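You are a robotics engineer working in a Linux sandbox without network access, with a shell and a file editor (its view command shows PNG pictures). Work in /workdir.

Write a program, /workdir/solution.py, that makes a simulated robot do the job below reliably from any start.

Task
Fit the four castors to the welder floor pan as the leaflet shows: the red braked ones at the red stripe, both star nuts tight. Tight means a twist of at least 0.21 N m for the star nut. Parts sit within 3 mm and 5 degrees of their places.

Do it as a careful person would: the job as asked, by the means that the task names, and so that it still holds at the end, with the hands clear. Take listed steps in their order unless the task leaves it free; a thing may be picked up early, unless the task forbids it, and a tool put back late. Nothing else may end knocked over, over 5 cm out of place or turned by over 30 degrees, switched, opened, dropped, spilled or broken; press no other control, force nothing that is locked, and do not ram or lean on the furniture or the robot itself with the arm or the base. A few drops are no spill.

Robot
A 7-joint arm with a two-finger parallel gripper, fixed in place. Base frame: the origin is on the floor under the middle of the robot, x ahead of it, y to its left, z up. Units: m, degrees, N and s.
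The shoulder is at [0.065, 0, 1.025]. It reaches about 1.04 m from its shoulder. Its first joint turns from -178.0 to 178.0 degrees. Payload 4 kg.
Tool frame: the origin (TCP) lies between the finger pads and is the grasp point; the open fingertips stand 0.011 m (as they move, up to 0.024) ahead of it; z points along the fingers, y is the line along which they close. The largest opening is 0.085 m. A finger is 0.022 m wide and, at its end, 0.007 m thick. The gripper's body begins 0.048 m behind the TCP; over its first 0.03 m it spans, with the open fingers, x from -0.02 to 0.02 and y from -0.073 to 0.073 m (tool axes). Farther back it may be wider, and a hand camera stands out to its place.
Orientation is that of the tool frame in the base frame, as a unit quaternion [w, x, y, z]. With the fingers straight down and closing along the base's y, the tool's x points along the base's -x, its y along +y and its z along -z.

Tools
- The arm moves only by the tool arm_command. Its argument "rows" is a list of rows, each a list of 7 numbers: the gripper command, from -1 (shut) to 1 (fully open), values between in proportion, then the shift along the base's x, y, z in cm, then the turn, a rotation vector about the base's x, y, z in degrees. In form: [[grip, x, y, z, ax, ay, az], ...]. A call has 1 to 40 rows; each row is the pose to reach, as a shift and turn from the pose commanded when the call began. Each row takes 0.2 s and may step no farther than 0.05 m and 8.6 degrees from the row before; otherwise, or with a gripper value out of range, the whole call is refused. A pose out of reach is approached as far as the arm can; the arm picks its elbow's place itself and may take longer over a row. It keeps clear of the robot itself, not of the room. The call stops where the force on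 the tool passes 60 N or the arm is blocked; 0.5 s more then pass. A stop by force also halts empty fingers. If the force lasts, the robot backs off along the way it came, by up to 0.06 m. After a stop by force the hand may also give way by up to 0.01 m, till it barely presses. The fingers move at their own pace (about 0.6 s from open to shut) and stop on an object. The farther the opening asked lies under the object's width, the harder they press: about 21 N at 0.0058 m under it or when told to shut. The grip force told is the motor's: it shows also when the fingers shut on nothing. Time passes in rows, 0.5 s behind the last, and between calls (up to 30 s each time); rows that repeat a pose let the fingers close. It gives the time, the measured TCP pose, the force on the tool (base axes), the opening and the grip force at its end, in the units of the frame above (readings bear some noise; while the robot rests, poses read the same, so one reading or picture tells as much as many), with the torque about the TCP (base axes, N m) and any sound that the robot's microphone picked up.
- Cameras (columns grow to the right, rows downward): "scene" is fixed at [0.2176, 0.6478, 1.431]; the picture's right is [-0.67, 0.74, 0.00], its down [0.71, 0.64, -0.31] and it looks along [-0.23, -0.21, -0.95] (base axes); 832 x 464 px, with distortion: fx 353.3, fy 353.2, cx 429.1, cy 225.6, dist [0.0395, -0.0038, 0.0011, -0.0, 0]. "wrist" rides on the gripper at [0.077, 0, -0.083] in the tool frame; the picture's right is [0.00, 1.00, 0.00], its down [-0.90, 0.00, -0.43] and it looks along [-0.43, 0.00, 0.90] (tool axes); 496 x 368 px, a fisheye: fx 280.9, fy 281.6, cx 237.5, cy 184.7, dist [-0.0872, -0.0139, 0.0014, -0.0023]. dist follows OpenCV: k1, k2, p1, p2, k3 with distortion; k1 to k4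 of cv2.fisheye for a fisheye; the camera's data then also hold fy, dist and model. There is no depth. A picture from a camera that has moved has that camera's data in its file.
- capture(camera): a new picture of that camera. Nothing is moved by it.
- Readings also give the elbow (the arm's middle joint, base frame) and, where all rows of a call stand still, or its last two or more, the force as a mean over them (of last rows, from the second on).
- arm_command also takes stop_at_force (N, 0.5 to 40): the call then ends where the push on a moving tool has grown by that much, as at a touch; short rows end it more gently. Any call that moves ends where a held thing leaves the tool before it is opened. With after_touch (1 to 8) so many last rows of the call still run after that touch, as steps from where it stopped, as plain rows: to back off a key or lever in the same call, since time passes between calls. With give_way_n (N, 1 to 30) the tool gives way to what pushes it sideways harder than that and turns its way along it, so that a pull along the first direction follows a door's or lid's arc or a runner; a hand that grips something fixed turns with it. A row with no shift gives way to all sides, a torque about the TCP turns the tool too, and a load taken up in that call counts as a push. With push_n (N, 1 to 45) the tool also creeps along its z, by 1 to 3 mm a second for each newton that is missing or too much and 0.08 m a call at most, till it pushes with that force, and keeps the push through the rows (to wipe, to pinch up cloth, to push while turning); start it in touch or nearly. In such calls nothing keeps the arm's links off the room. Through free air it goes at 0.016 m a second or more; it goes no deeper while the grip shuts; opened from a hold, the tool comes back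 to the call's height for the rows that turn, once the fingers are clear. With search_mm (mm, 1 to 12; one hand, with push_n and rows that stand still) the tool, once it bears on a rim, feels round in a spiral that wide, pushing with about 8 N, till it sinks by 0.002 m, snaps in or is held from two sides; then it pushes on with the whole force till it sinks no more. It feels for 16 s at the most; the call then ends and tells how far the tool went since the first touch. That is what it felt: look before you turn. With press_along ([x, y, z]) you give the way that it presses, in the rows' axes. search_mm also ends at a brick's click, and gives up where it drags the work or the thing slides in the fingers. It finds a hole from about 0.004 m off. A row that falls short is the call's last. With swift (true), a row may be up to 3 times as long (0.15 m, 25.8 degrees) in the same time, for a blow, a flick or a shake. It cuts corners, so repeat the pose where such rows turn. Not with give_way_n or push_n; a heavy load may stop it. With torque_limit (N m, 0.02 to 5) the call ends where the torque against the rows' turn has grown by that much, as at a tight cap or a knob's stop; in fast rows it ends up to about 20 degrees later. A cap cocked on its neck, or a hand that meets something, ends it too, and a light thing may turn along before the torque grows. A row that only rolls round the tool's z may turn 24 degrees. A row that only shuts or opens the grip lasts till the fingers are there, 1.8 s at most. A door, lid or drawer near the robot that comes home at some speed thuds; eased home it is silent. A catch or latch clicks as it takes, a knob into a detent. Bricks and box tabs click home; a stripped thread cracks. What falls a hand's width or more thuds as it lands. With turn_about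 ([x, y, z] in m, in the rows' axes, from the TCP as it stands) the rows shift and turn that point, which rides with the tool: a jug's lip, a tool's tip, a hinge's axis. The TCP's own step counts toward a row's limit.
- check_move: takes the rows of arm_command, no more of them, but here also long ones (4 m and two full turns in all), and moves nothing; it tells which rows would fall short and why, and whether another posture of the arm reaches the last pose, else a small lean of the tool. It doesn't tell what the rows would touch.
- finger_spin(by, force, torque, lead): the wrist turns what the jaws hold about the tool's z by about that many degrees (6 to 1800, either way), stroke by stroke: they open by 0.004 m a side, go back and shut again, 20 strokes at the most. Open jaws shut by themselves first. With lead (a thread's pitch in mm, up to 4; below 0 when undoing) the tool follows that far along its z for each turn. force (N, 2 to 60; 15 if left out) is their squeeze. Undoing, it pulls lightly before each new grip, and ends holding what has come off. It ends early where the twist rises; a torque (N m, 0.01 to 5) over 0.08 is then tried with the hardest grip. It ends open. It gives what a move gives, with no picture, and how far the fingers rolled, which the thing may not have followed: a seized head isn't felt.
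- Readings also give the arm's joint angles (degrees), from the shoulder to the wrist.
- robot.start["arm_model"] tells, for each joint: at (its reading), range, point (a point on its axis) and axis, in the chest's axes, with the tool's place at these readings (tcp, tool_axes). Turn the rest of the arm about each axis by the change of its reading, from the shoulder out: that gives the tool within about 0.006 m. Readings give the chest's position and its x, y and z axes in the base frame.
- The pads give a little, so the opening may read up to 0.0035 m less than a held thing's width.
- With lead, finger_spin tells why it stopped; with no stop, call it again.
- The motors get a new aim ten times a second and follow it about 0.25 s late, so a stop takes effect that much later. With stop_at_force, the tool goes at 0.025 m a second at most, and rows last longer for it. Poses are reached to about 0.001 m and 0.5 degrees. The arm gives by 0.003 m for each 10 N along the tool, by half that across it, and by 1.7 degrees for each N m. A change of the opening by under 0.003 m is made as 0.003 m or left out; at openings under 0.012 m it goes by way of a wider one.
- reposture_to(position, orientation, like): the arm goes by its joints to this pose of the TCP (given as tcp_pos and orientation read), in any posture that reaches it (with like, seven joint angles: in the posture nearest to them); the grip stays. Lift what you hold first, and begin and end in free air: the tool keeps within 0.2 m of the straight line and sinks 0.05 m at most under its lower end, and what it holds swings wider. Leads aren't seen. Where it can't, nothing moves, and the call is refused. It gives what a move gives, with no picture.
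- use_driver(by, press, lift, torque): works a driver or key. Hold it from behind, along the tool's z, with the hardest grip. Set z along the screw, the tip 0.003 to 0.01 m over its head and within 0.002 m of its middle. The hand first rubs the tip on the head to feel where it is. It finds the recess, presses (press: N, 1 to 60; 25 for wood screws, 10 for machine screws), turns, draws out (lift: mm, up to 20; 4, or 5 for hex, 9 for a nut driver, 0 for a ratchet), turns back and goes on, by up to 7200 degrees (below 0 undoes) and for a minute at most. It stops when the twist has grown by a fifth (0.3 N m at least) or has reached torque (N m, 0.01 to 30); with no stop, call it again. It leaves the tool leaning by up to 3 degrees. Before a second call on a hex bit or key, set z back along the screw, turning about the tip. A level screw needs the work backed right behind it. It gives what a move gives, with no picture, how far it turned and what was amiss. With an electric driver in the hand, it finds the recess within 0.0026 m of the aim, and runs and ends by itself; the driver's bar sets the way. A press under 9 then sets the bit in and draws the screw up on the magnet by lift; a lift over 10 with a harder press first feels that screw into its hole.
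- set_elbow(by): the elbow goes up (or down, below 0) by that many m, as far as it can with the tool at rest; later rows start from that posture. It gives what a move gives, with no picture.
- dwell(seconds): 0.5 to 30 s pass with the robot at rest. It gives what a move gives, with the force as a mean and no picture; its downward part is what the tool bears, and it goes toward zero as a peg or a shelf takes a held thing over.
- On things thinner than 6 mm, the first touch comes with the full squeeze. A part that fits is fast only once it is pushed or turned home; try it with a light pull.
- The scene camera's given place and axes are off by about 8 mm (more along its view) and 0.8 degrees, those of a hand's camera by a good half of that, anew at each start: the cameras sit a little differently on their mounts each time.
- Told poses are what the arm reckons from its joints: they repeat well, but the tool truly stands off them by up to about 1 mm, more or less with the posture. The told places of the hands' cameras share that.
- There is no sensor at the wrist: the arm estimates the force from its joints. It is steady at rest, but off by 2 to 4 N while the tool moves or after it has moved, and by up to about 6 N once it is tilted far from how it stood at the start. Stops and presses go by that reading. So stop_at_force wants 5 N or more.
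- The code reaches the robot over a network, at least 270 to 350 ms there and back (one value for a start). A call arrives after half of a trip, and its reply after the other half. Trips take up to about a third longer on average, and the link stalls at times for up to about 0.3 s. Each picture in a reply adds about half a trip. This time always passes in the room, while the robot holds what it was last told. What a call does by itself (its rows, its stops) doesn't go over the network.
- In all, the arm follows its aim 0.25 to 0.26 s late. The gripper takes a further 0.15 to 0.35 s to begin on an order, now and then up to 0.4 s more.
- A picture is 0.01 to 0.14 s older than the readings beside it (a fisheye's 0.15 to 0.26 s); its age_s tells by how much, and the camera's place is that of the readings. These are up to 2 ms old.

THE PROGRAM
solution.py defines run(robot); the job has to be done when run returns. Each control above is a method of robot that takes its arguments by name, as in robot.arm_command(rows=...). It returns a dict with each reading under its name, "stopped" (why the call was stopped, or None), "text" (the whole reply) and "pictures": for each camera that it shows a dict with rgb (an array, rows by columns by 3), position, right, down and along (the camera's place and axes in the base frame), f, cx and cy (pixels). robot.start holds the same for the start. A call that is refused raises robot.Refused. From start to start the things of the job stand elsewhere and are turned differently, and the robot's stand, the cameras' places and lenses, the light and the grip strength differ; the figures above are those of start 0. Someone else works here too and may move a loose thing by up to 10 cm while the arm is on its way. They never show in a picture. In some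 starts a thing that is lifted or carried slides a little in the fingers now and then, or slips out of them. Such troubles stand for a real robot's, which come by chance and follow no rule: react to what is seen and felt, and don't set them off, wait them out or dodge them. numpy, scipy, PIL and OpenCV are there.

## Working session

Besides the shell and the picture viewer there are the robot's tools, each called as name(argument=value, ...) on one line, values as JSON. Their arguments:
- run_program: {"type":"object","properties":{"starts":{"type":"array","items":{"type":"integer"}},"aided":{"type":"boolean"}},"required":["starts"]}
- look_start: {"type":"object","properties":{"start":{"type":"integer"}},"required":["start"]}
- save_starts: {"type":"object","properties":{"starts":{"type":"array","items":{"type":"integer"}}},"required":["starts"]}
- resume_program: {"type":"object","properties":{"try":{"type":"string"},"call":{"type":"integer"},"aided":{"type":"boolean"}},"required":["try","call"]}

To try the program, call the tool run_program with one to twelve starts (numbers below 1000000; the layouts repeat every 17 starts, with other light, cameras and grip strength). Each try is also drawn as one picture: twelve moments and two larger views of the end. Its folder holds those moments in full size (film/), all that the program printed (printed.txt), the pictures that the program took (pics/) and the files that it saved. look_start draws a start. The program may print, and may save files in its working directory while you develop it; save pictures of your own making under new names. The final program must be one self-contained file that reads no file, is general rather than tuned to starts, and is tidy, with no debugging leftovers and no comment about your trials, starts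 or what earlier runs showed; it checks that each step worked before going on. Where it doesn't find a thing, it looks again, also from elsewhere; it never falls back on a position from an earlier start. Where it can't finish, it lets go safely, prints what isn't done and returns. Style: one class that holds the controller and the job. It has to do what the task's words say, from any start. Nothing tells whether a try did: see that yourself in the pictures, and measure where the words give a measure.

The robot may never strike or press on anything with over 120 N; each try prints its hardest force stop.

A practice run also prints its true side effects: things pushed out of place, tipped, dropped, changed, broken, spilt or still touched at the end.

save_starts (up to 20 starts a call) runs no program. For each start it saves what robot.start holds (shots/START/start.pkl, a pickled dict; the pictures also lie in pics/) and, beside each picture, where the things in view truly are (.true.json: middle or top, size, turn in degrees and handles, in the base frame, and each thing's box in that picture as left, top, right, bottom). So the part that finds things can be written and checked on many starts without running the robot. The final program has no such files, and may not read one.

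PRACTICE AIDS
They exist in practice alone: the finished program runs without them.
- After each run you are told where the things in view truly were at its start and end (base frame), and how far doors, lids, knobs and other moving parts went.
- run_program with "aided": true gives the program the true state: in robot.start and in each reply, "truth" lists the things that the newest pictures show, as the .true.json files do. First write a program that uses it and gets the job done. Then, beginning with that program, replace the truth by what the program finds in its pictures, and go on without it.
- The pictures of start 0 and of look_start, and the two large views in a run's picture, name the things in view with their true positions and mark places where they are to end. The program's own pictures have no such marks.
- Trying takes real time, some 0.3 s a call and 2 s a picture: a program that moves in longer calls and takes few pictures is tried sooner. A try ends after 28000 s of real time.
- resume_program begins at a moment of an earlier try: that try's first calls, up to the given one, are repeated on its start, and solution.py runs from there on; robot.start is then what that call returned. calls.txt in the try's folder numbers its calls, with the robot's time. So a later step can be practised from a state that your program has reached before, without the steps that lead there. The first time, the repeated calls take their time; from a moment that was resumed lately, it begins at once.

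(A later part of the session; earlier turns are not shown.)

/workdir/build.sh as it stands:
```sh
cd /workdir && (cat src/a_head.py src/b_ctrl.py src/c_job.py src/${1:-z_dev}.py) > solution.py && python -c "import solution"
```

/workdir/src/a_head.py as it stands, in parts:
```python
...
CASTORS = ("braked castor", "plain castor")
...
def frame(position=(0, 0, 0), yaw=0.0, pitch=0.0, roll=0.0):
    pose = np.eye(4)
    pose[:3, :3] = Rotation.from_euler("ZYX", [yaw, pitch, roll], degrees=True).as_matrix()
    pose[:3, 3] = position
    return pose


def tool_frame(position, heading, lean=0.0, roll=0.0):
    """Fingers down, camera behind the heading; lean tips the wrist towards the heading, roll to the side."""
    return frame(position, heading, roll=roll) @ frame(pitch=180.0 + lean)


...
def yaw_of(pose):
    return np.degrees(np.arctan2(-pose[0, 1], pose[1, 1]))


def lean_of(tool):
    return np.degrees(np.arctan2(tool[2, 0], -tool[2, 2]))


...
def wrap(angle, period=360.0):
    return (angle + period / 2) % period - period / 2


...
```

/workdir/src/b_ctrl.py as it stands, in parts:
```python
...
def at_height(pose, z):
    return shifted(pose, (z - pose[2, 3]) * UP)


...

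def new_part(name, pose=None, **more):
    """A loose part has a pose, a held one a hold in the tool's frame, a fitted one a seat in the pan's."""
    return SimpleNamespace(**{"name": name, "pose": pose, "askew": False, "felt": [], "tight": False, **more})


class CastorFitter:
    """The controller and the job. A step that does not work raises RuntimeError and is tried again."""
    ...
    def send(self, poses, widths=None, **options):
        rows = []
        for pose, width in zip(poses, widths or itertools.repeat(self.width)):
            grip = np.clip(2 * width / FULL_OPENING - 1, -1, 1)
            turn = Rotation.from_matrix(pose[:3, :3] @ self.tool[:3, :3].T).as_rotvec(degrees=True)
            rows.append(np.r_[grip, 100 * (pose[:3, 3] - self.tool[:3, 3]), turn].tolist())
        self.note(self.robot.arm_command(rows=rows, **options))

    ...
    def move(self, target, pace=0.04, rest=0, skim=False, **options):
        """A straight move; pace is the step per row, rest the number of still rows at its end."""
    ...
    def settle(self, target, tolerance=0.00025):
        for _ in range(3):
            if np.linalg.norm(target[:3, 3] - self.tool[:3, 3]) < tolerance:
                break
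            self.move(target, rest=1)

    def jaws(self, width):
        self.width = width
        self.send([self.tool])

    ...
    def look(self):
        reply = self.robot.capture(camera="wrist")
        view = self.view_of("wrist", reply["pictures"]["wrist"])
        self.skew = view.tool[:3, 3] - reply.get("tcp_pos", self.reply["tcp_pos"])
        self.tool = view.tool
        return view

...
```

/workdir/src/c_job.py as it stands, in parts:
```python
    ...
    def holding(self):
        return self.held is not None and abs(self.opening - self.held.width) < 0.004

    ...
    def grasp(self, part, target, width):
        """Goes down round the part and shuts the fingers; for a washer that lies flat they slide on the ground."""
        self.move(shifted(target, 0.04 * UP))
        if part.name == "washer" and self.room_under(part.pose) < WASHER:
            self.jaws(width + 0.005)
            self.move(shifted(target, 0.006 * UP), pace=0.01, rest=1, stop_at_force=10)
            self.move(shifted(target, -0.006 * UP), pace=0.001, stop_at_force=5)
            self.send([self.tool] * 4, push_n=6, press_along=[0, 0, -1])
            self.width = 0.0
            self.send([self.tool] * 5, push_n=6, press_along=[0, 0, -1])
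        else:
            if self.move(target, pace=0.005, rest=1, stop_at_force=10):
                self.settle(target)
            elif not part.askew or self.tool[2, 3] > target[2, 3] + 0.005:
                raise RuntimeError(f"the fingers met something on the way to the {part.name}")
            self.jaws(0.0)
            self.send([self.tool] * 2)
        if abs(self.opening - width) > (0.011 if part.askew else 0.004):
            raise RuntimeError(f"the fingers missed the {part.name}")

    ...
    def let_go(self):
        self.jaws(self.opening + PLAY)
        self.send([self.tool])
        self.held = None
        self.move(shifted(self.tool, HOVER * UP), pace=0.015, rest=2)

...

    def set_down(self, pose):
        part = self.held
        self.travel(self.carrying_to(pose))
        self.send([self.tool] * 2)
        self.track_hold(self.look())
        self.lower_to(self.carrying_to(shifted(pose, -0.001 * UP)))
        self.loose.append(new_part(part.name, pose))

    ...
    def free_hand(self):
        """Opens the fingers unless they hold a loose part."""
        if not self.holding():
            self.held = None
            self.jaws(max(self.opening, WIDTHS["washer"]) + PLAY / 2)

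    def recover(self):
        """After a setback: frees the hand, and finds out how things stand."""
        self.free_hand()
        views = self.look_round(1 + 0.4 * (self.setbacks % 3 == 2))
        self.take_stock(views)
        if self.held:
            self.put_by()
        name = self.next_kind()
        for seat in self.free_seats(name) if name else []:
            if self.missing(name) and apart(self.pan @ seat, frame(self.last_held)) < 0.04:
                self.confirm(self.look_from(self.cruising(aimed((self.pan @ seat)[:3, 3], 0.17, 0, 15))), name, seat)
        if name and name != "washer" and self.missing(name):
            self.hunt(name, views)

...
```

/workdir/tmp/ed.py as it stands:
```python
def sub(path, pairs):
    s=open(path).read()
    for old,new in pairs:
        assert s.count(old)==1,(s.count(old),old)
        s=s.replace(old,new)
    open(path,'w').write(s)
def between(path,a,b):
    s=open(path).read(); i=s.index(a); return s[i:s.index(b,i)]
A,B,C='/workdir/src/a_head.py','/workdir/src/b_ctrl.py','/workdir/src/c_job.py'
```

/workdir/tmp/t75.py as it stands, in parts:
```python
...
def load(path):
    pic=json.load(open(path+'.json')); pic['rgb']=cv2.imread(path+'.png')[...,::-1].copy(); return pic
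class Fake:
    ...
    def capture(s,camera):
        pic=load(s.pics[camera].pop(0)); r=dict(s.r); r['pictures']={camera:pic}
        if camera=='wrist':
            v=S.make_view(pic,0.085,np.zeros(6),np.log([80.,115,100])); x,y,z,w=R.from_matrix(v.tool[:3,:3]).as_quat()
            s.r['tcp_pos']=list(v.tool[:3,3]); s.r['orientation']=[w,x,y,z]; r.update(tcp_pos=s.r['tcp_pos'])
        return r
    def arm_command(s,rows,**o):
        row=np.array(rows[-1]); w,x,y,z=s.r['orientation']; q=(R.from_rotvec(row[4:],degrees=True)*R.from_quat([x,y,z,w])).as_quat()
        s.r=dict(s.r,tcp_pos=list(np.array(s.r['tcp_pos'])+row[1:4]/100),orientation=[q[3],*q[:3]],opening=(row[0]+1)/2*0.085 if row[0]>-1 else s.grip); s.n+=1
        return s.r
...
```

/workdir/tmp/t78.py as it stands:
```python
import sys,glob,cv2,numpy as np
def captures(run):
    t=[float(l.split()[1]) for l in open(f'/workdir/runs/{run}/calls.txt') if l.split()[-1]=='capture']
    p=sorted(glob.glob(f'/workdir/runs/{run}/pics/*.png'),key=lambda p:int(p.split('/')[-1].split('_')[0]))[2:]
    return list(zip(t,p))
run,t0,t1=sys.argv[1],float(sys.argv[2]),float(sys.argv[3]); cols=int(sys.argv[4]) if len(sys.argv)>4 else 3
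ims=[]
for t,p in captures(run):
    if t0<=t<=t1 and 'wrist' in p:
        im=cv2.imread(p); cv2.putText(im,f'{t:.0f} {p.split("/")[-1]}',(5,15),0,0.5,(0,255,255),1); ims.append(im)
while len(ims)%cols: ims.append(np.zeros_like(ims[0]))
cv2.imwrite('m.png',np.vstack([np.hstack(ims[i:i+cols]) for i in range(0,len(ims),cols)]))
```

```bash
cd /workdir/tmp; python t78.py 047_start244 255 380 4; sed -n 128,143p ../runs/047_start244/calls.txt | tr '\n' ';'
```

```text
128 256.5 s arm_command;129 259.8 s arm_command;130 261.2 s arm_command;131 261.6 s capture;132 263.1 s arm_command;133 266.0 s arm_command;134 267.2 s arm_command;135 268.5 s arm_command;136 269.8 s arm_command;137 271.2 s arm_command;138 272.5 s arm_command;139 274.1 s arm_command;140 276.9 s arm_command;141 278.8 s arm_command;142 279.1 s capture;143 282.5 s arm_command;
```

View /workdir/tmp/m.png

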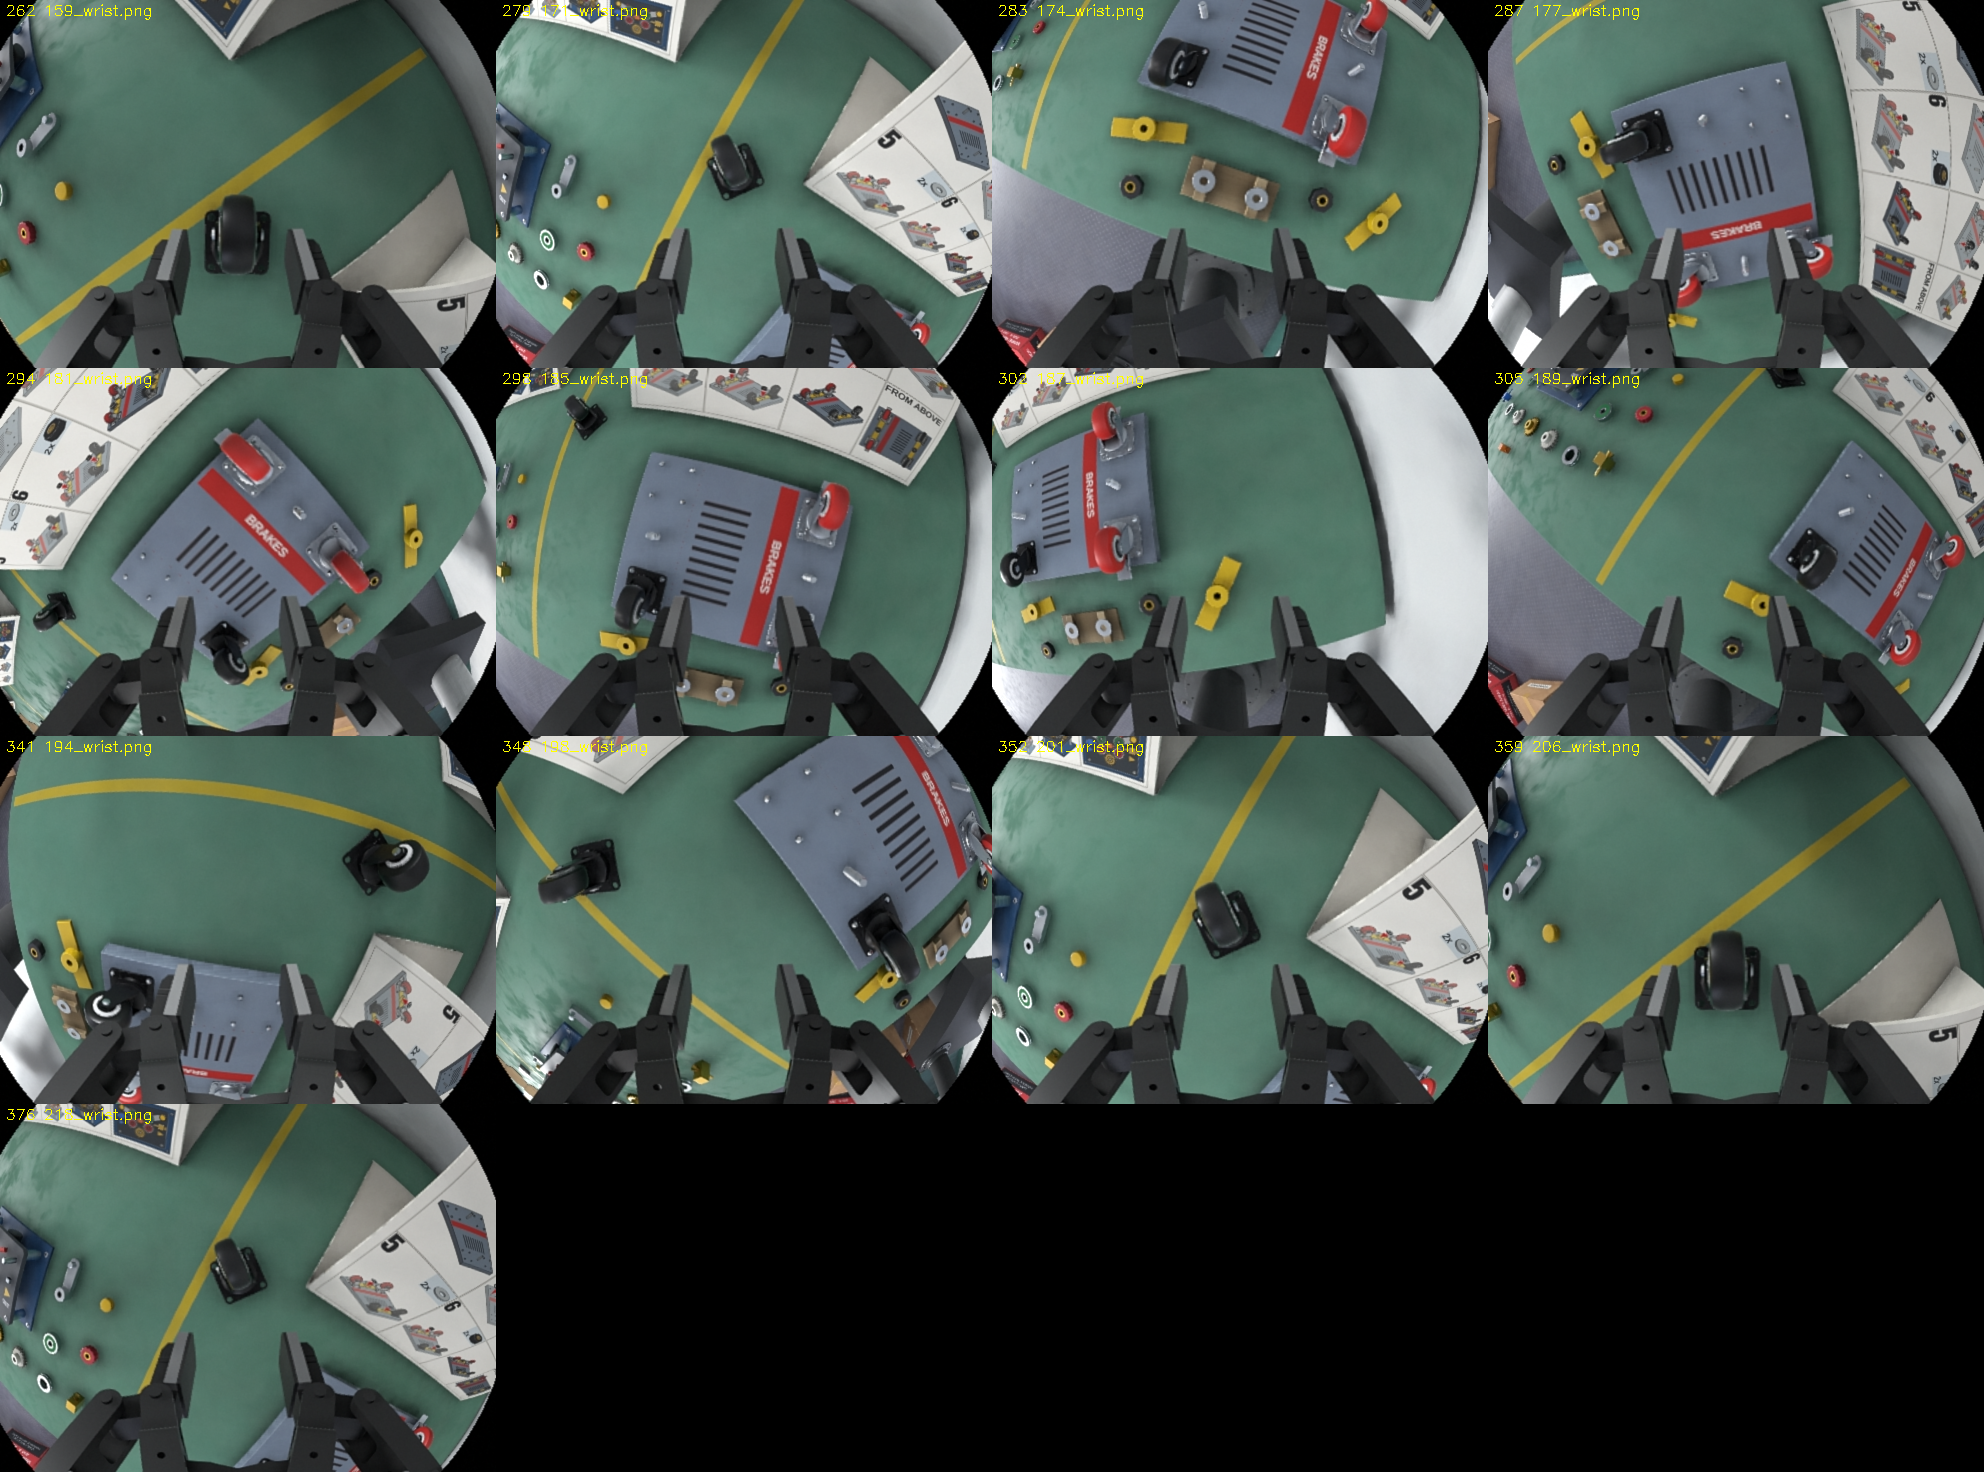

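save_starts(starts=[1020,1021,1022,1023,1024,1025,1026,1027,1028,1029,1030,1031,1032,1033,1034,1035,1036,1037,1038,1039])

```text
shots/1020: start.pkl, pics/000_scene.true.json, pics/000_wrist.true.json
shots/1021: start.pkl, pics/000_scene.true.json, pics/000_wrist.true.json
shots/1022: start.pkl, pics/000_scene.true.json, pics/000_wrist.true.json
shots/1023: start.pkl, pics/000_scene.true.json, pics/000_wrist.true.json
shots/1024: start.pkl, pics/000_scene.true.json, pics/000_wrist.true.json
shots/1025: start.pkl, pics/000_scene.true.json, pics/000_wrist.true.json
shots/1026: start.pkl, pics/000_scene.true.json, pics/000_wrist.true.json
shots/1027: start.pkl, pics/000_scene.true.json, pics/000_wrist.true.json
shots/1028: start.pkl, pics/000_scene.true.json, pics/000_wrist.true.json
shots/1029: start.pkl, pics/000_scene.true.json, pics/000_wrist.true.json
shots/1030: start.pkl, pics/000_scene.true.json, pics/000_wrist.true.json
shots/1031: start.pkl, pics/000_scene.true.json, pics/000_wrist.true.json
shots/1032: start.pkl, pics/000_scene.true.json, pics/000_wrist.true.json
shots/1033: start.pkl, pics/000_scene.true.json, pics/000_wrist.true.json
shots/1034: start.pkl, pics/000_scene.true.json, pics/000_wrist.true.json
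shots/1035: start.pkl, pics/000_scene.true.json, pics/000_wrist.true.json
shots/1036: start.pkl, pics/000_scene.true.json, pics/000_wrist.true.json
shots/1037: start.pkl, pics/000_scene.true.json, pics/000_wrist.true.json
shots/1038: start.pkl, pics/000_scene.true.json, pics/000_wrist.true.json
shots/1039: start.pkl, pics/000_scene.true.json, pics/000_wrist.true.json
```

save_starts(starts=[1040,1041,1042,1043,1044,1045,1046,1047,1048,1049,1050,1051,1052,1053,1054,1055,1056,1057,1058,1059])

```text
shots/1040: start.pkl, pics/000_scene.true.json, pics/000_wrist.true.json
shots/1041: start.pkl, pics/000_scene.true.json, pics/000_wrist.true.json
shots/1042: start.pkl, pics/000_scene.true.json, pics/000_wrist.true.json
shots/1043: start.pkl, pics/000_scene.true.json, pics/000_wrist.true.json
shots/1044: start.pkl, pics/000_scene.true.json, pics/000_wrist.true.json
shots/1045: start.pkl, pics/000_scene.true.json, pics/000_wrist.true.json
shots/1046: start.pkl, pics/000_scene.true.json, pics/000_wrist.true.json
shots/1047: start.pkl, pics/000_scene.true.json, pics/000_wrist.true.json
shots/1048: start.pkl, pics/000_scene.true.json, pics/000_wrist.true.json
shots/1049: start.pkl, pics/000_scene.true.json, pics/000_wrist.true.json
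shots/1050: start.pkl, pics/000_scene.true.json, pics/000_wrist.true.json
shots/1051: start.pkl, pics/000_scene.true.json, pics/000_wrist.true.json
shots/1052: start.pkl, pics/000_scene.true.json, pics/000_wrist.true.json
shots/1053: start.pkl, pics/000_scene.true.json, pics/000_wrist.true.json
shots/1054: start.pkl, pics/000_scene.true.json, pics/000_wrist.true.json
shots/1055: start.pkl, pics/000_scene.true.json, pics/000_wrist.true.json
shots/1056: start.pkl, pics/000_scene.true.json, pics/000_wrist.true.json
shots/1057: start.pkl, pics/000_scene.true.json, pics/000_wrist.true.json
shots/1058: start.pkl, pics/000_scene.true.json, pics/000_wrist.true.json
shots/1059: start.pkl, pics/000_scene.true.json, pics/000_wrist.true.json
```

save_starts(starts=[1060,1061,1062,1063,1064,1065,1066,1067,1068,1069,1070,1071,1072,1073,1074,1075,1076,1077,1078,1079])

```text
shots/1060: start.pkl, pics/000_scene.true.json, pics/000_wrist.true.json
shots/1061: start.pkl, pics/000_scene.true.json, pics/000_wrist.true.json
shots/1062: start.pkl, pics/000_scene.true.json, pics/000_wrist.true.json
shots/1063: start.pkl, pics/000_scene.true.json, pics/000_wrist.true.json
shots/1064: start.pkl, pics/000_scene.true.json, pics/000_wrist.true.json
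shots/1065: start.pkl, pics/000_scene.true.json, pics/000_wrist.true.json
shots/1066: start.pkl, pics/000_scene.true.json, pics/000_wrist.true.json
shots/1067: start.pkl, pics/000_scene.true.json, pics/000_wrist.true.json
shots/1068: start.pkl, pics/000_scene.true.json, pics/000_wrist.true.json
shots/1069: start.pkl, pics/000_scene.true.json, pics/000_wrist.true.json
shots/1070: start.pkl, pics/000_scene.true.json, pics/000_wrist.true.json
shots/1071: start.pkl, pics/000_scene.true.json, pics/000_wrist.true.json
shots/1072: start.pkl, pics/000_scene.true.json, pics/000_wrist.true.json
shots/1073: start.pkl, pics/000_scene.true.json, pics/000_wrist.true.json
shots/1074: start.pkl, pics/000_scene.true.json, pics/000_wrist.true.json
shots/1075: start.pkl, pics/000_scene.true.json, pics/000_wrist.true.json
shots/1076: start.pkl, pics/000_scene.true.json, pics/000_wrist.true.json
shots/1077: start.pkl, pics/000_scene.true.json, pics/000_wrist.true.json
shots/1078: start.pkl, pics/000_scene.true.json, pics/000_wrist.true.json
shots/1079: start.pkl, pics/000_scene.true.json, pics/000_wrist.true.json
```

save_starts(starts=[1080,1081,1082,1083,1084,1085,1086,1087,1088,1089,1090,1091,1092,1093,1094,1095,1096,1097,1098,1099])

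```text
shots/1080: start.pkl, pics/000_scene.true.json, pics/000_wrist.true.json
shots/1081: start.pkl, pics/000_scene.true.json, pics/000_wrist.true.json
shots/1082: start.pkl, pics/000_scene.true.json, pics/000_wrist.true.json
shots/1083: start.pkl, pics/000_scene.true.json, pics/000_wrist.true.json
shots/1084: start.pkl, pics/000_scene.true.json, pics/000_wrist.true.json
shots/1085: start.pkl, pics/000_scene.true.json, pics/000_wrist.true.json
shots/1086: start.pkl, pics/000_scene.true.json, pics/000_wrist.true.json
shots/1087: start.pkl, pics/000_scene.true.json, pics/000_wrist.true.json
shots/1088: start.pkl, pics/000_scene.true.json, pics/000_wrist.true.json
shots/1089: start.pkl, pics/000_scene.true.json, pics/000_wrist.true.json
shots/1090: start.pkl, pics/000_scene.true.json, pics/000_wrist.true.json
shots/1091: start.pkl, pics/000_scene.true.json, pics/000_wrist.true.json
shots/1092: start.pkl, pics/000_scene.true.json, pics/000_wrist.true.json
shots/1093: start.pkl, pics/000_scene.true.json, pics/000_wrist.true.json
shots/1094: start.pkl, pics/000_scene.true.json, pics/000_wrist.true.json
shots/1095: start.pkl, pics/000_scene.true.json, pics/000_wrist.true.json
shots/1096: start.pkl, pics/000_scene.true.json, pics/000_wrist.true.json
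shots/1097: start.pkl, pics/000_scene.true.json, pics/000_wrist.true.json
shots/1098: start.pkl, pics/000_scene.true.json, pics/000_wrist.true.json
shots/1099: start.pkl, pics/000_scene.true.json, pics/000_wrist.true.json
```

```bash
cd /workdir; python - <<'EOF'
import pickle,glob,numpy as np
np.set_printoptions(precision=3,suppress=True,linewidth=200)
rows=[]
for p in sorted(glob.glob('shots/1???/start.pkl')):
    d=pickle.load(open(p,'rb')); t=np.array(d['tcp_pos']); j=np.array(d['joint angles'])
    az=np.degrees(np.arctan2(t[1],t[0]-0.065))
    rows.append((az,p.split('/')[1],t,j,np.array(d['orientation'])))
rows.sort(key=lambda r:r[0])
for r in rows[:10]+rows[-4:]: print(round(r[0]),*r[1:])
print('odd',[r[1] for r in rows if r[3][1]<5 or abs(r[3][4])>40 or r[3][5]<50 or abs(r[4][2])<0.999])
EOF
cat > src/z_test.py <<'EOF'


def run(robot):
    print(robot.start["text"])
    r = robot.capture(camera="wrist")
    print([t for t in r["truth"] if "plain" in t["name"]])
EOF
sh build.sh z_test
```

```text
5 1007 [0.496 0.035 1.08 ] [-34.3  29.8 -65.9  78.   27.1  88.9 151. ] [0.001 0.    1.    0.   ]
5 1032 [0.514 0.041 0.98 ] [-34.2  41.2 -70.8  87.9  39.3  79.1 140.2] [-0.001  0.     1.     0.   ]
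8 1051 [0.457 0.057 1.004] [-26.8  21.4 -48.   95.7  16.8  70.2 155.2] [ 0.001 -0.001  1.     0.   ]
8 1060 [0.456 0.057 1.052] [-35.4  24.2 -64.   89.1  22.   80.5 149.7] [0. 0. 1. 0.]
9 1017 [0.428 0.059 1.082] [-44.7  26.2 -81.3  89.1  26.   86.8 143. ] [0.001 0.    1.    0.   ]
13 1036 [0.451 0.091 1.081] [-33.2  26.7 -72.2  84.4  25.3  87.1 141.6] [0.    0.    1.    0.001]
13 1075 [0.463 0.094 1.021] [-25.4  25.2 -56.5  91.2  21.5  75.2 145.8] [0.001 0.001 1.    0.001]
13 1018 [0.37  0.073 1.061] [-56.3  17.5 -87.1 100.5  17.8  79.1 145.9] [ 0.    -0.001  1.     0.   ]
15 1013 [0.448 0.104 1.08 ] [-26.9  21.9 -60.8  84.6  19.1  84.5 146. ] [0.    0.001 1.    0.   ]
16 1033 [0.417 0.099 1.018] [-26.2  17.4 -53.8  98.9  14.8  71.1 148.8] [0.001 0.    1.    0.001]
102 1028 [-0.03   0.459  1.016] [ 94.2  23.6 -10.2  82.5   4.2  74.1  75.4] [0. 0. 1. 0.]
102 1098 [-0.037  0.468  1.023] [ 95.1  24.7 -10.1  79.6   4.3  76.1  74.7] [0. 0. 1. 0.]
104 1070 [-0.048  0.457  0.989] [ 94.7  25.4 -12.7  85.4   5.7  69.9  71.8] [0. 0. 1. 0.]
107 1022 [-0.048  0.373  1.046] [ 76.9  15.1 -37.4  92.5   9.4  75.7  64.2] [0. 0. 1. 0.]
odd []
```

resume_program(try="047_start244", call=136, aided=true)

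```text
start 244: the program ran to its end; ended at 270 s after 1 calls; force stops 0; side effects: none; picture: runs/060_start244/film.png
truly, at the start (base frame, m): welder floor pan middle [0.364, 0.478, 0.756], turned 132.0 degrees; braked castor middle [0.503, 0.299, 0.732], turned -166.0 degrees; braked castor middle [0.216, 0.626, 0.732], turned 174.0 degrees; clamp bar middle [0.187, 0.454, 0.739], turned 55.0 degrees; wide washer middle [0.22, 0.374, 0.746], turned -45.0 degrees; plain castor middle [0.29, 0.769, 0.732], turned 98.0 degrees; plain castor middle [0.629, 0.364, 0.732], turned 155.0 degrees; clamp bar middle [0.384, 0.235, 0.739], turned -80.0 degrees; wide washer middle [0.261, 0.333, 0.746], turned -45.0 degrees; star nut middle [0.142, 0.405, 0.736], turned -27.0 degrees; star nut middle [0.326, 0.297, 0.736], turned 37.0 degrees; braked castor wheel middle [0.489, 0.295, 0.771], turned to -0.0 degrees (shut 0.0, open 360.0); braked castor fork middle [0.498, 0.297, 0.752], turned to 0.0 degrees (shut 0.0, open 360.0); braked castor pedal middle [0.469, 0.291, 0.742], turned to -0.0 degrees (shut 0.0, open 24.0)
truly, at the end (base frame, m): welder floor pan middle [0.364, 0.478, 0.756], turned 132.0 degrees; braked castor middle [0.376, 0.368, 0.752], turned -138.0 degrees; clamp bar middle [0.187, 0.454, 0.739], turned 55.0 degrees; wide washer middle [0.22, 0.374, 0.746], turned -45.0 degrees; plain castor middle [0.29, 0.769, 0.732], turned 98.0 degrees; plain castor middle [0.254, 0.501, 0.752], turned -138.0 degrees; clamp bar middle [0.384, 0.235, 0.739], turned -80.0 degrees; wide washer middle [0.261, 0.333, 0.746], turned -45.0 degrees; star nut middle [0.142, 0.405, 0.736], turned -27.0 degrees; star nut middle [0.326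, 0.297, 0.736], turned 37.0 degrees; plain castor wheel middle [0.288, 0.782, 0.771], turned to -0.0 degrees (shut 0.0, open 360.0); plain castor fork middle [0.289, 0.773, 0.752], turned to 0.0 degrees (shut 0.0, open 360.0); pivot cap middle [0.131, 0.781, 0.736], turned -45.0 degrees; pressure arm middle [0.085, 0.827, 0.741], turned 45.0 degrees; thumb nut middle [0.078, 0.728, 0.736], turned -45.0 degrees; green pressure roll middle [0.014, 0.757, 0.736], turned -45.0 degrees
truly, parts that move: braked castor wheel turns from 0 (shut) to 360 (open) degrees: -0 at the start, -0.1 to -0 on the way, 0 at the end; braked castor fork turns from 0 (shut) to 360 (open) degrees: 0 at the start, -0.1 to 1.2 on the way, 0.5 at the end; braked castor pedal turns from 0 (shut) to 24 (open) degrees: -0 at the start, -0 to -0 on the way, -0 at the end; braked castor wheel turns from 0 (shut) to 360 (open) degrees: -0 at the start, -0 to -0 on the way, -0 at the end; braked castor wheel turns from 0 (shut) to 360 (open) degrees: -0 at the start, -0 to -0 on the way, -0 at the end; plain castor wheel turns from 0 (shut) to 360 (open) degrees: -0 at the start, -0.1 to -0 on the way, -0 at the end; plain castor fork turns from 0 (shut) to 360 (open) degrees: 0 at the start, -0.6 to 0 on the way, 0 at the end; braked castor wheel turns from 0 (shut) to 360 (open) degrees: 0 at the start, 0 to 0 on the way, 0 at the end
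time_s: 269.8
tcp_pos: [0.2902, 0.7739, 0.7719]
orientation: [-0.163, 0.64, 0.737, 0.144]
ft_force: [-0.4, -0.6, 0.2]
ft_torque: [0.19, -0.01, 0.11]
opening: 0.0475
grip_force: 0.1
joint angles: [65.1, 71.3, -12.8, 40.3, -0.6, 47.0, 31.5]
elbow: [0.2328, 0.3589, 1.1609]
joints allow a turn about the tool's z of: [220.0, -160.0]
chest position: [0.0001, 0.0002, 1.0248]
chest axes: [[1.0, 0.0, 0.0], [0.0, 1.0, 0.0], [0.0, 0.0, 1.0]]
[{'name': 'plain castor', 'centre': [0.29, 0.769, 0.732], 'size': [0.05, 0.05, 0.005], 'yaw': 98.0, 'tilt': 0, 'foot_top_z': [0.73, 0.735]}, {'name': 'plain castor', 'centre': [0.254, 0.501, 0.752], 'size': [0.05, 0.05, 0.005], 'yaw': -138.0, 'tilt': 0, 'foot_top_z': [0.75, 0.755]}, {'name': 'plain castor wheel', 'centre': [0.288, 0.782, 0.771], 'moves': 'turns', 'axis': [-0.99, -0.14, 0.0], 'pivot': [0.288, 0.782, 0.771], 'now': -0.0, 'shut_open': [0.0, 360.0]}, {'name': 'plain castor fork', 'centre': [0.289, 0.773, 0.752], 'moves': 'turns', 'axis': [0.0, 0.0, 1.0], 'pivot': [0.29, 0.769, 0.738], 'now': 0.0, 'shut_open': [0.0, 360.0]}]
```

```bash
cd /workdir; cat > src/z_test.py <<'EOF'


def run(robot):
    print(robot.start["text"][:220])
    for _ in range(2):
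        r = robot.arm_command(rows=[[-1, 0, 0, 0, 0, 0, 0]] * 2)
        print(r["time_s"], r["opening"], r["grip_force"], r["ft_force"], r["stopped"])
    r = robot.capture(camera="wrist")
EOF
sh build.sh z_test
```

```text
(no output)
```

resume_program(try="047_start244", call=138)

```text
start 244: the program ran to its end; ended at 276 s after 3 calls; force stops 0; side effects: pan plain1 fork is still touched; picture: runs/061_start244/film.png
truly, at the start (base frame, m): welder floor pan middle [0.364, 0.478, 0.756], turned 132.0 degrees; braked castor middle [0.503, 0.299, 0.732], turned -166.0 degrees; braked castor middle [0.216, 0.626, 0.732], turned 174.0 degrees; clamp bar middle [0.187, 0.454, 0.739], turned 55.0 degrees; wide washer middle [0.22, 0.374, 0.746], turned -45.0 degrees; plain castor middle [0.29, 0.769, 0.732], turned 98.0 degrees; plain castor middle [0.629, 0.364, 0.732], turned 155.0 degrees; clamp bar middle [0.384, 0.235, 0.739], turned -80.0 degrees; wide washer middle [0.261, 0.333, 0.746], turned -45.0 degrees; star nut middle [0.142, 0.405, 0.736], turned -27.0 degrees; star nut middle [0.326, 0.297, 0.736], turned 37.0 degrees; braked castor wheel middle [0.489, 0.295, 0.771], turned to -0.0 degrees (shut 0.0, open 360.0); braked castor fork middle [0.498, 0.297, 0.752], turned to 0.0 degrees (shut 0.0, open 360.0); braked castor pedal middle [0.469, 0.291, 0.742], turned to -0.0 degrees (shut 0.0, open 24.0)
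truly, at the end (base frame, m): welder floor pan middle [0.364, 0.478, 0.756], turned 132.0 degrees; braked castor middle [0.376, 0.368, 0.752], turned -138.0 degrees; clamp bar middle [0.187, 0.454, 0.739], turned 55.0 degrees; wide washer middle [0.22, 0.374, 0.746], turned -45.0 degrees; plain castor middle [0.29, 0.768, 0.732], turned 98.0 degrees; plain castor middle [0.254, 0.501, 0.752], turned -138.0 degrees; clamp bar middle [0.384, 0.235, 0.739], turned -80.0 degrees; wide washer middle [0.261, 0.333, 0.746], turned -45.0 degrees; star nut middle [0.142, 0.405, 0.736], turned -27.0 degrees; star nut middle [0.326, 0.297, 0.736], turned 37.0 degrees; plain castor wheel middle [0.288, 0.782, 0.771], turned to -0.0 degrees (shut 0.0, open 360.0); plain castor fork middle [0.289, 0.773, 0.752], turned to 0.0 degrees (shut 0.0, open 360.0); pivot cap middle [0.131, 0.781, 0.736], turned -45.0 degrees; pressure arm middle [0.085, 0.827, 0.741], turned 45.0 degrees; thumb nut middle [0.078, 0.728, 0.736], turned -45.0 degrees; green pressure roll middle [0.014, 0.757, 0.736], turned -45.0 degrees
truly, parts that move: braked castor wheel turns from 0 (shut) to 360 (open) degrees: -0 at the start, -0 to -0 on the way, -0 at the end; braked castor fork turns from 0 (shut) to 360 (open) degrees: 0 at the start, 0 to 0 on the way, 0 at the end; braked castor pedal turns from 0 (shut) to 24 (open) degrees: -0 at the start, -0 to -0 on the way, -0 at the end; plain castor wheel turns from 0 (shut) to 360 (open) degrees: -0 at the start, -0 to -0 on the way, -0 at the end; plain castor fork turns from 0 (shut) to 360 (open) degrees: 0 at the start, 0 to 0 on the way, 0 at the end
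time_s: 272.5
tcp_pos: [0.2901, 0.7738, 0.7716]
orientation: [-0.164, 0.64, 0.737, 0.143]
ft_force: [-0.3, -0.9, 0.2]
mean force: [-0.34, -0.89, 0.18]
ft_torque: [0.19, -0.08, 0.16]
opening: 0.034
grip_force: 22.6
joint 
273.7 0.034 22.6 [-0.3, -0.9, 0.1] None
275.0 0.034 22.8 [-0.3, -0.9, 0.1] None
```

```bash
cd /workdir; grep -h -i -E "castor" runs/03[0-4]*/printed.txt | grep -i -E "open|width|grip|held" | head -12; ls runs/061_start244/pics; head -30 runs/034_start120/printed.txt; grep -l "fingers missed the .*castor" runs/*/printed.txt
```

```text
172_wrist.json
172_wrist.png
DONE
runs/014_start19/printed.txt
runs/018_start43/printed.txt
runs/025_start49/printed.txt
runs/027_start50/printed.txt
runs/027_start57/printed.txt
runs/037_start203/printed.txt
runs/038_start221/printed.txt
runs/047_start244/printed.txt
```

```bash
cd /workdir; grep -h -E "0\.03[0-9]|0\.02[6-9]" runs/0[012]*/printed.txt | grep -i -E "grip|open|width" | cut -c1-170 | shuf -n 14 --random-source=solution.py; python - <<'EOF'
import cv2,numpy as np
a=cv2.imread('runs/061_start244/pics/172_wrist.png')[140:368,120:360]
cv2.imwrite('tmp/m.png',cv2.resize(a,None,fx=3.5,fy=3.5,interpolation=cv2.INTER_CUBIC))
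EOF
```

```text
{'stopped': None, 'text': 'would fall short: row 1 (row 1: joint 4 at its end (1 is at the shoulder); short by 0.304 m and 0.0 degrees; no clear posture reaches the last 
```

View /workdir/tmp/m.png

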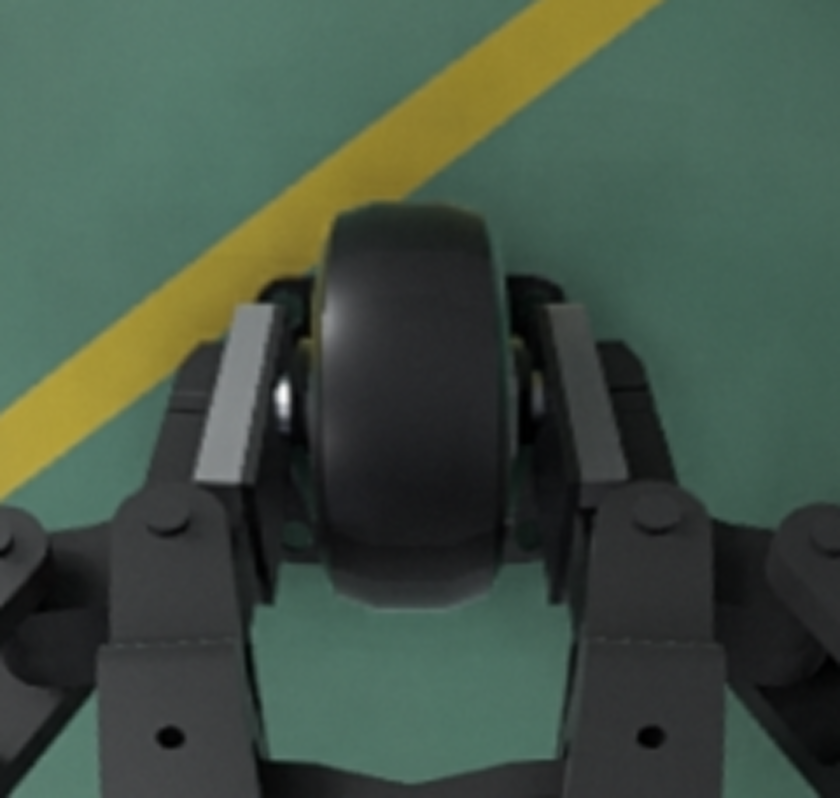

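```bash
cd /workdir; for f in runs/00[3-9]*/printed.txt runs/01*/printed.txt runs/02*/printed.txt; do grep -H -i -E "castor" $f | grep -E "0\.0(2[6-9]|3[0-9])" | head -1; done | cut -c1-200 | awk 'NR%6==0' | head -14; grep -n "FORK" src/[abc]*.py tmp/src_v1/*.py | head; grep -H "fingers missed the .*castor" runs/0[1-3]*/printed.txt | cut -c1-160
```

```text
src/a_head.py:46:FORK, WHEEL, TREAD, PLATE_SIDE = 0.030, 0.020, 0.0497, 0.050    # widths by which a castor may be held
src/b_ctrl.py:71:                width, steady, cost = (FORK, True, 0) if square else (TREAD, False, 2)
runs/014_start19/printed.txt:SETBACK 255 the arm did not get through (stopped in row 5: t | SETBACK 280 no plain castor can be reached | SETBACK 368 the fingers
runs/018_start43/printed.txt:SETBACK 256 the fingers missed the plain castor | SETBACK 444 the arm did not get through (stopped in row 4: t | SETBACK 513 the ar
runs/025_start49/printed.txt:884 the fingers missed the plain castor DONE
runs/027_start50/printed.txt:210 the arm did not get through (stopped i | 322 the fingers missed the braked castor | 507 the fingers missed the braked castor | 
runs/027_start57/printed.txt:222 the fingers missed the braked castor | 344 the fingers met something on the way t | 475 the fingers missed the braked castor | 
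runs/037_start203/printed.txt:Setback after 196 s: the fingers missed the braked castor
runs/038_start221/printed.txt:Setback after 714 s: the fingers missed the plain castor
runs/038_start221/printed.txt:Setback after 1008 s: the fingers missed the plain castor
```

```bash
cd /workdir; cat > src/z_test.py <<'EOF'


def run(robot):
    f = CastorFitter(robot)
    t0 = f.tool.copy()
    yaw = yaw_of(t0)
    print(yaw, lean_of(t0))
    part = t0 @ np.linalg.inv(tool_frame((0.008, 0, 0.0375), 180 * (abs(wrap(yaw - 98)) > 90), round(lean_of(t0))) @ frame((0, 0, -0.0045)))
    print(part[:3, 3], yaw_of(part))
    for lean, dx, dz in [(25, 0, 0), (30, 0, 0), (35, 0, 0), (45, 0, 0), (20, 0, 0), (25, 0, 0.002), (25, 0, -0.002), (25, 0.002, 0), (25, -0.002, 0), (25, -0.005, 0), (25, -0.008, 0), (25, 0, 0.006)]:
        t = part @ tool_frame((0.008 + dx, 0, 0.0375 + dz), 180 * (abs(wrap(yaw - 98)) > 90), lean * np.sign(lean_of(t0))) @ frame((0, 0, -0.0045))
        f.jaws(0.046)
        f.move(t, rest=1)
        f.settle(t)
        f.jaws(0.0)
        f.send([f.tool] * 2)
        print(lean, dx, dz, f.opening, f.reply["grip_force"])
    f.jaws(0.046)
EOF
sh build.sh z_test
```

```text
(no output)
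```

resume_program(try="047_start244", call=136)

```text
start 244: the program ran to its end; ended at 377 s after 77 calls; force stops 0; side effects: none; picture: runs/062_start244/film.png
truly, at the start (base frame, m): welder floor pan middle [0.364, 0.478, 0.756], turned 132.0 degrees; braked castor middle [0.503, 0.299, 0.732], turned -166.0 degrees; braked castor middle [0.216, 0.626, 0.732], turned 174.0 degrees; clamp bar middle [0.187, 0.454, 0.739], turned 55.0 degrees; wide washer middle [0.22, 0.374, 0.746], turned -45.0 degrees; plain castor middle [0.29, 0.769, 0.732], turned 98.0 degrees; plain castor middle [0.629, 0.364, 0.732], turned 155.0 degrees; clamp bar middle [0.384, 0.235, 0.739], turned -80.0 degrees; wide washer middle [0.261, 0.333, 0.746], turned -45.0 degrees; star nut middle [0.142, 0.405, 0.736], turned -27.0 degrees; star nut middle [0.326, 0.297, 0.736], turned 37.0 degrees; braked castor wheel middle [0.489, 0.295, 0.771], turned to -0.0 degrees (shut 0.0, open 360.0); braked castor fork middle [0.498, 0.297, 0.752], turned to 0.0 degrees (shut 0.0, open 360.0); braked castor pedal middle [0.469, 0.291, 0.742], turned to -0.0 degrees (shut 0.0, open 24.0)
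truly, at the end (base frame, m): welder floor pan middle [0.364, 0.478, 0.756], turned 132.0 degrees; braked castor middle [0.376, 0.368, 0.752], turned -138.0 degrees; clamp bar middle [0.187, 0.454, 0.739], turned 55.0 degrees; wide washer middle [0.22, 0.374, 0.746], turned -45.0 degrees; plain castor middle [0.29, 0.768, 0.732], turned 99.0 degrees; plain castor middle [0.254, 0.501, 0.752], turned -138.0 degrees; clamp bar middle [0.384, 0.235, 0.739], turned -80.0 degrees; wide washer middle [0.261, 0.333, 0.746], turned -45.0 degrees; star nut middle [0.142, 0.405, 0.736], turned -27.0 degrees; star nut middle [0.326, 0.297, 0.736], turned 37.0 degrees; plain castor wheel middle [0.288, 0.782, 0.771], turned to 0.6 degrees (shut 0.0, open 360.0); plain castor fork middle [0.289, 0.773, 0.752], turned to 0.0 degrees (shut 0.0, open 360.0); pivot cap middle [0.131, 0.781, 0.736], turned -45.0 degrees; pressure arm middle [0.085, 0.827, 0.741], turned 45.0 degrees; thumb nut middle [0.078, 0.728, 0.736], turned -45.0 degrees; green pressure roll middle [0.014, 0.757, 0.736], turned -45.0 degrees
truly, parts that move: braked castor wheel turns from 0 (shut) to 360 (open) degrees: -0 at the start, -0 to -0 on the way, -0 at the end; braked castor fork turns from 0 (shut) to 360 (open) degrees: 0 at the start, 0 to 0 on the way, 0 at the end; braked castor pedal turns from 0 (shut) to 24 (open) degrees: -0 at the start, -0 to -0 on the way, -0 at the end; plain castor wheel turns from 0 (shut) to 360 (open) degrees: -0 at the start, -0 to 0.7 on the way, 0.6 at the end; plain castor fork turns from 0 (shut) to 360 (open) degrees: 0 at the start, -0.9 to 0.7 on the way, 0 at the end; plain castor fork turns from 0 (shut) to 360 (open) degrees: -0.6 at the start, -0.8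 to -0.3 on the way, -0.3 at the end; plain castor fork turns from 0 (shut) to 360 (open) degrees: -0.5 at the start, -0.5 to -0.5 on the way, -0.5 at the end; plain castor fork turns from 0 (shut) to 360 (open) degrees: -0.3 at the start, -0.3 to -0.3 on the way, -0.3 at the end
-81.98730005850692 25.122395736777676
[0.29118658 0.76797025 0.73030895] 98.0126999414931
25 0 0 0.0336 22.5
30 0 0 0.0329 23.1
35 0 0 0.0319 23.7
45 0 0 0.0304 23.0
20 0 0 0.0336 22.8
25 0 0.002 0.0316 22.3
25 0 -0.002 0.034 23.7
25 0.002 0 0.0324 23.1
25 -0.002 0 0.034 22.9
25 -0.005 0 0.0331 23.1
25 -0.008 0 0.0343 23.4
25 0 0.006 0.0295 22.7
```

```bash
cd /workdir/tmp; python t78.py 047_start242 75 102 4; cp m.png m1.png; python t78.py 047_start242 322 352 4; python - <<'EOF'
import cv2,numpy as np
a,b=cv2.imread('m1.png'),cv2.imread('m.png')
cv2.imwrite('m.png',cv2.resize(np.vstack([a,b]),None,fx=0.8,fy=0.8))
EOF
awk '($2>80&&$2<100)||($2>330&&$2<349)' ../runs/047_start242/calls.txt | tr '\n' ';'; grep -H "left the fingers" ../runs/03[7-9]*/printed.txt ../runs/047*/printed.txt | cut -c1-140
```

```text
37 81.0 s arm_command;38 82.3 s arm_command;39 82.7 s capture;40 84.6 s arm_command;41 87.8 s arm_command;42 89.8 s arm_command;43 91.1 s arm_command;44 93.0 s arm_command;45 94.2 s arm_command;46 94.5 s capture;47 96.7 s arm_command;48 98.5 s arm_command;153 330.7 s arm_command;154 332.8 s arm_command;155 334.9 s arm_command;156 336.9 s arm_command;157 338.6 s arm_command;158 339.9 s set_elbow;159 342.2 s arm_command;160 343.5 s arm_command;161 343.9 s capture;162 345.6 s arm_command;163 347.3 s arm_command;../runs/047_start242/printed.txt:Setback after 94 s: the braked castor left the fingers
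../runs/047_start242/printed.txt:Setback after 344 s: the braked castor left the fingers
```

View /workdir/tmp/m.png

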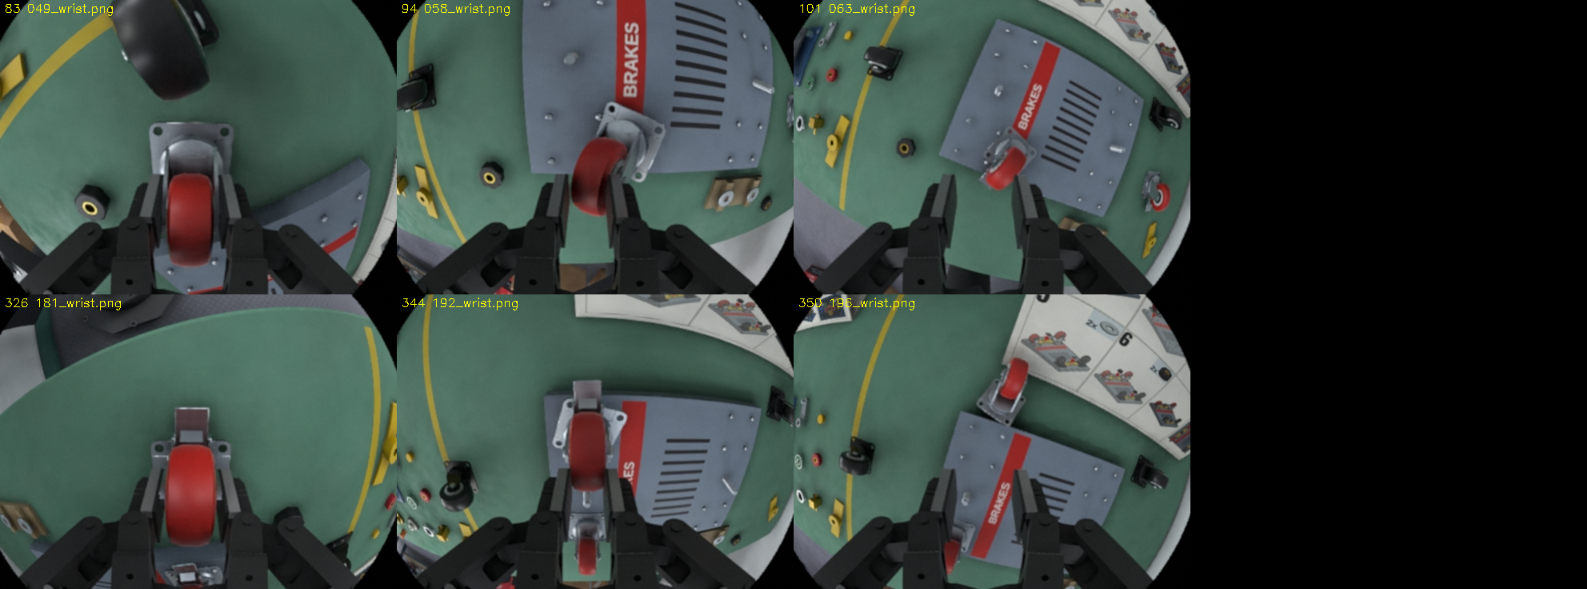

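```bash
cd /workdir/tmp && cat > e84.py <<'EOF'
from ed import *
sub(B,[('''def new_part(name''','''def leeway(name):
    """How much the opening may vary with a good hold; on a castor it does with the place of the axle on the pads."""
    return 0.007 if name in CASTORS else 0.004


def new_part(name''')])
sub(C,[('abs(self.opening - self.held.width) < 0.004','abs(self.opening - self.held.width) < leeway(self.held.name)'),
('(0.011 if part.askew else 0.004)','(0.011 if part.askew else leeway(part.name))'),
('''    def set_down(self, pose):''','''    def lower_here(self):
        self.move(at_height(self.tool, self.bench), pace=0.005, stop_at_force=7)
        self.let_go()

    def set_down(self, pose):'''),
('''        """Opens the fingers unless they hold a loose part."""
        if not self.holding():
''','''        """Opens the fingers unless they hold a loose part well; one that they have only just caught is lowered."""
        if self.held and not self.holding():
            self.send([self.tool] * 3)
            if self.opening > 0.01 and not self.holding():
                self.lower_here()
        if not self.holding():
'''),
('''        if self.held:
            self.move(at_height(self.tool, self.bench), pace=0.005, stop_at_force=7)
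            self.let_go()
''','''        if self.held:
            self.lower_here()
''')])
EOF
python e84.py; cd ..; cat > src/z_test.py <<'EOF'


def run(robot):
    class Dev(CastorFitter):
        def note(self, reply):
            super().note(reply)
            print(reply["time_s"], reply["tcp_pos"], reply["opening"], reply["ft_force"], str(reply["stopped"])[:60])
    f = Dev(robot)
    f.width = 0.0
    f.held = new_part("braked castor", hold=np.eye(4), width=0.032)
    f.free_hand()
    f.look()
EOF
sh build.sh z_test; awk 'length>120' src/[abc]*.py
```

```text
(no output)
```

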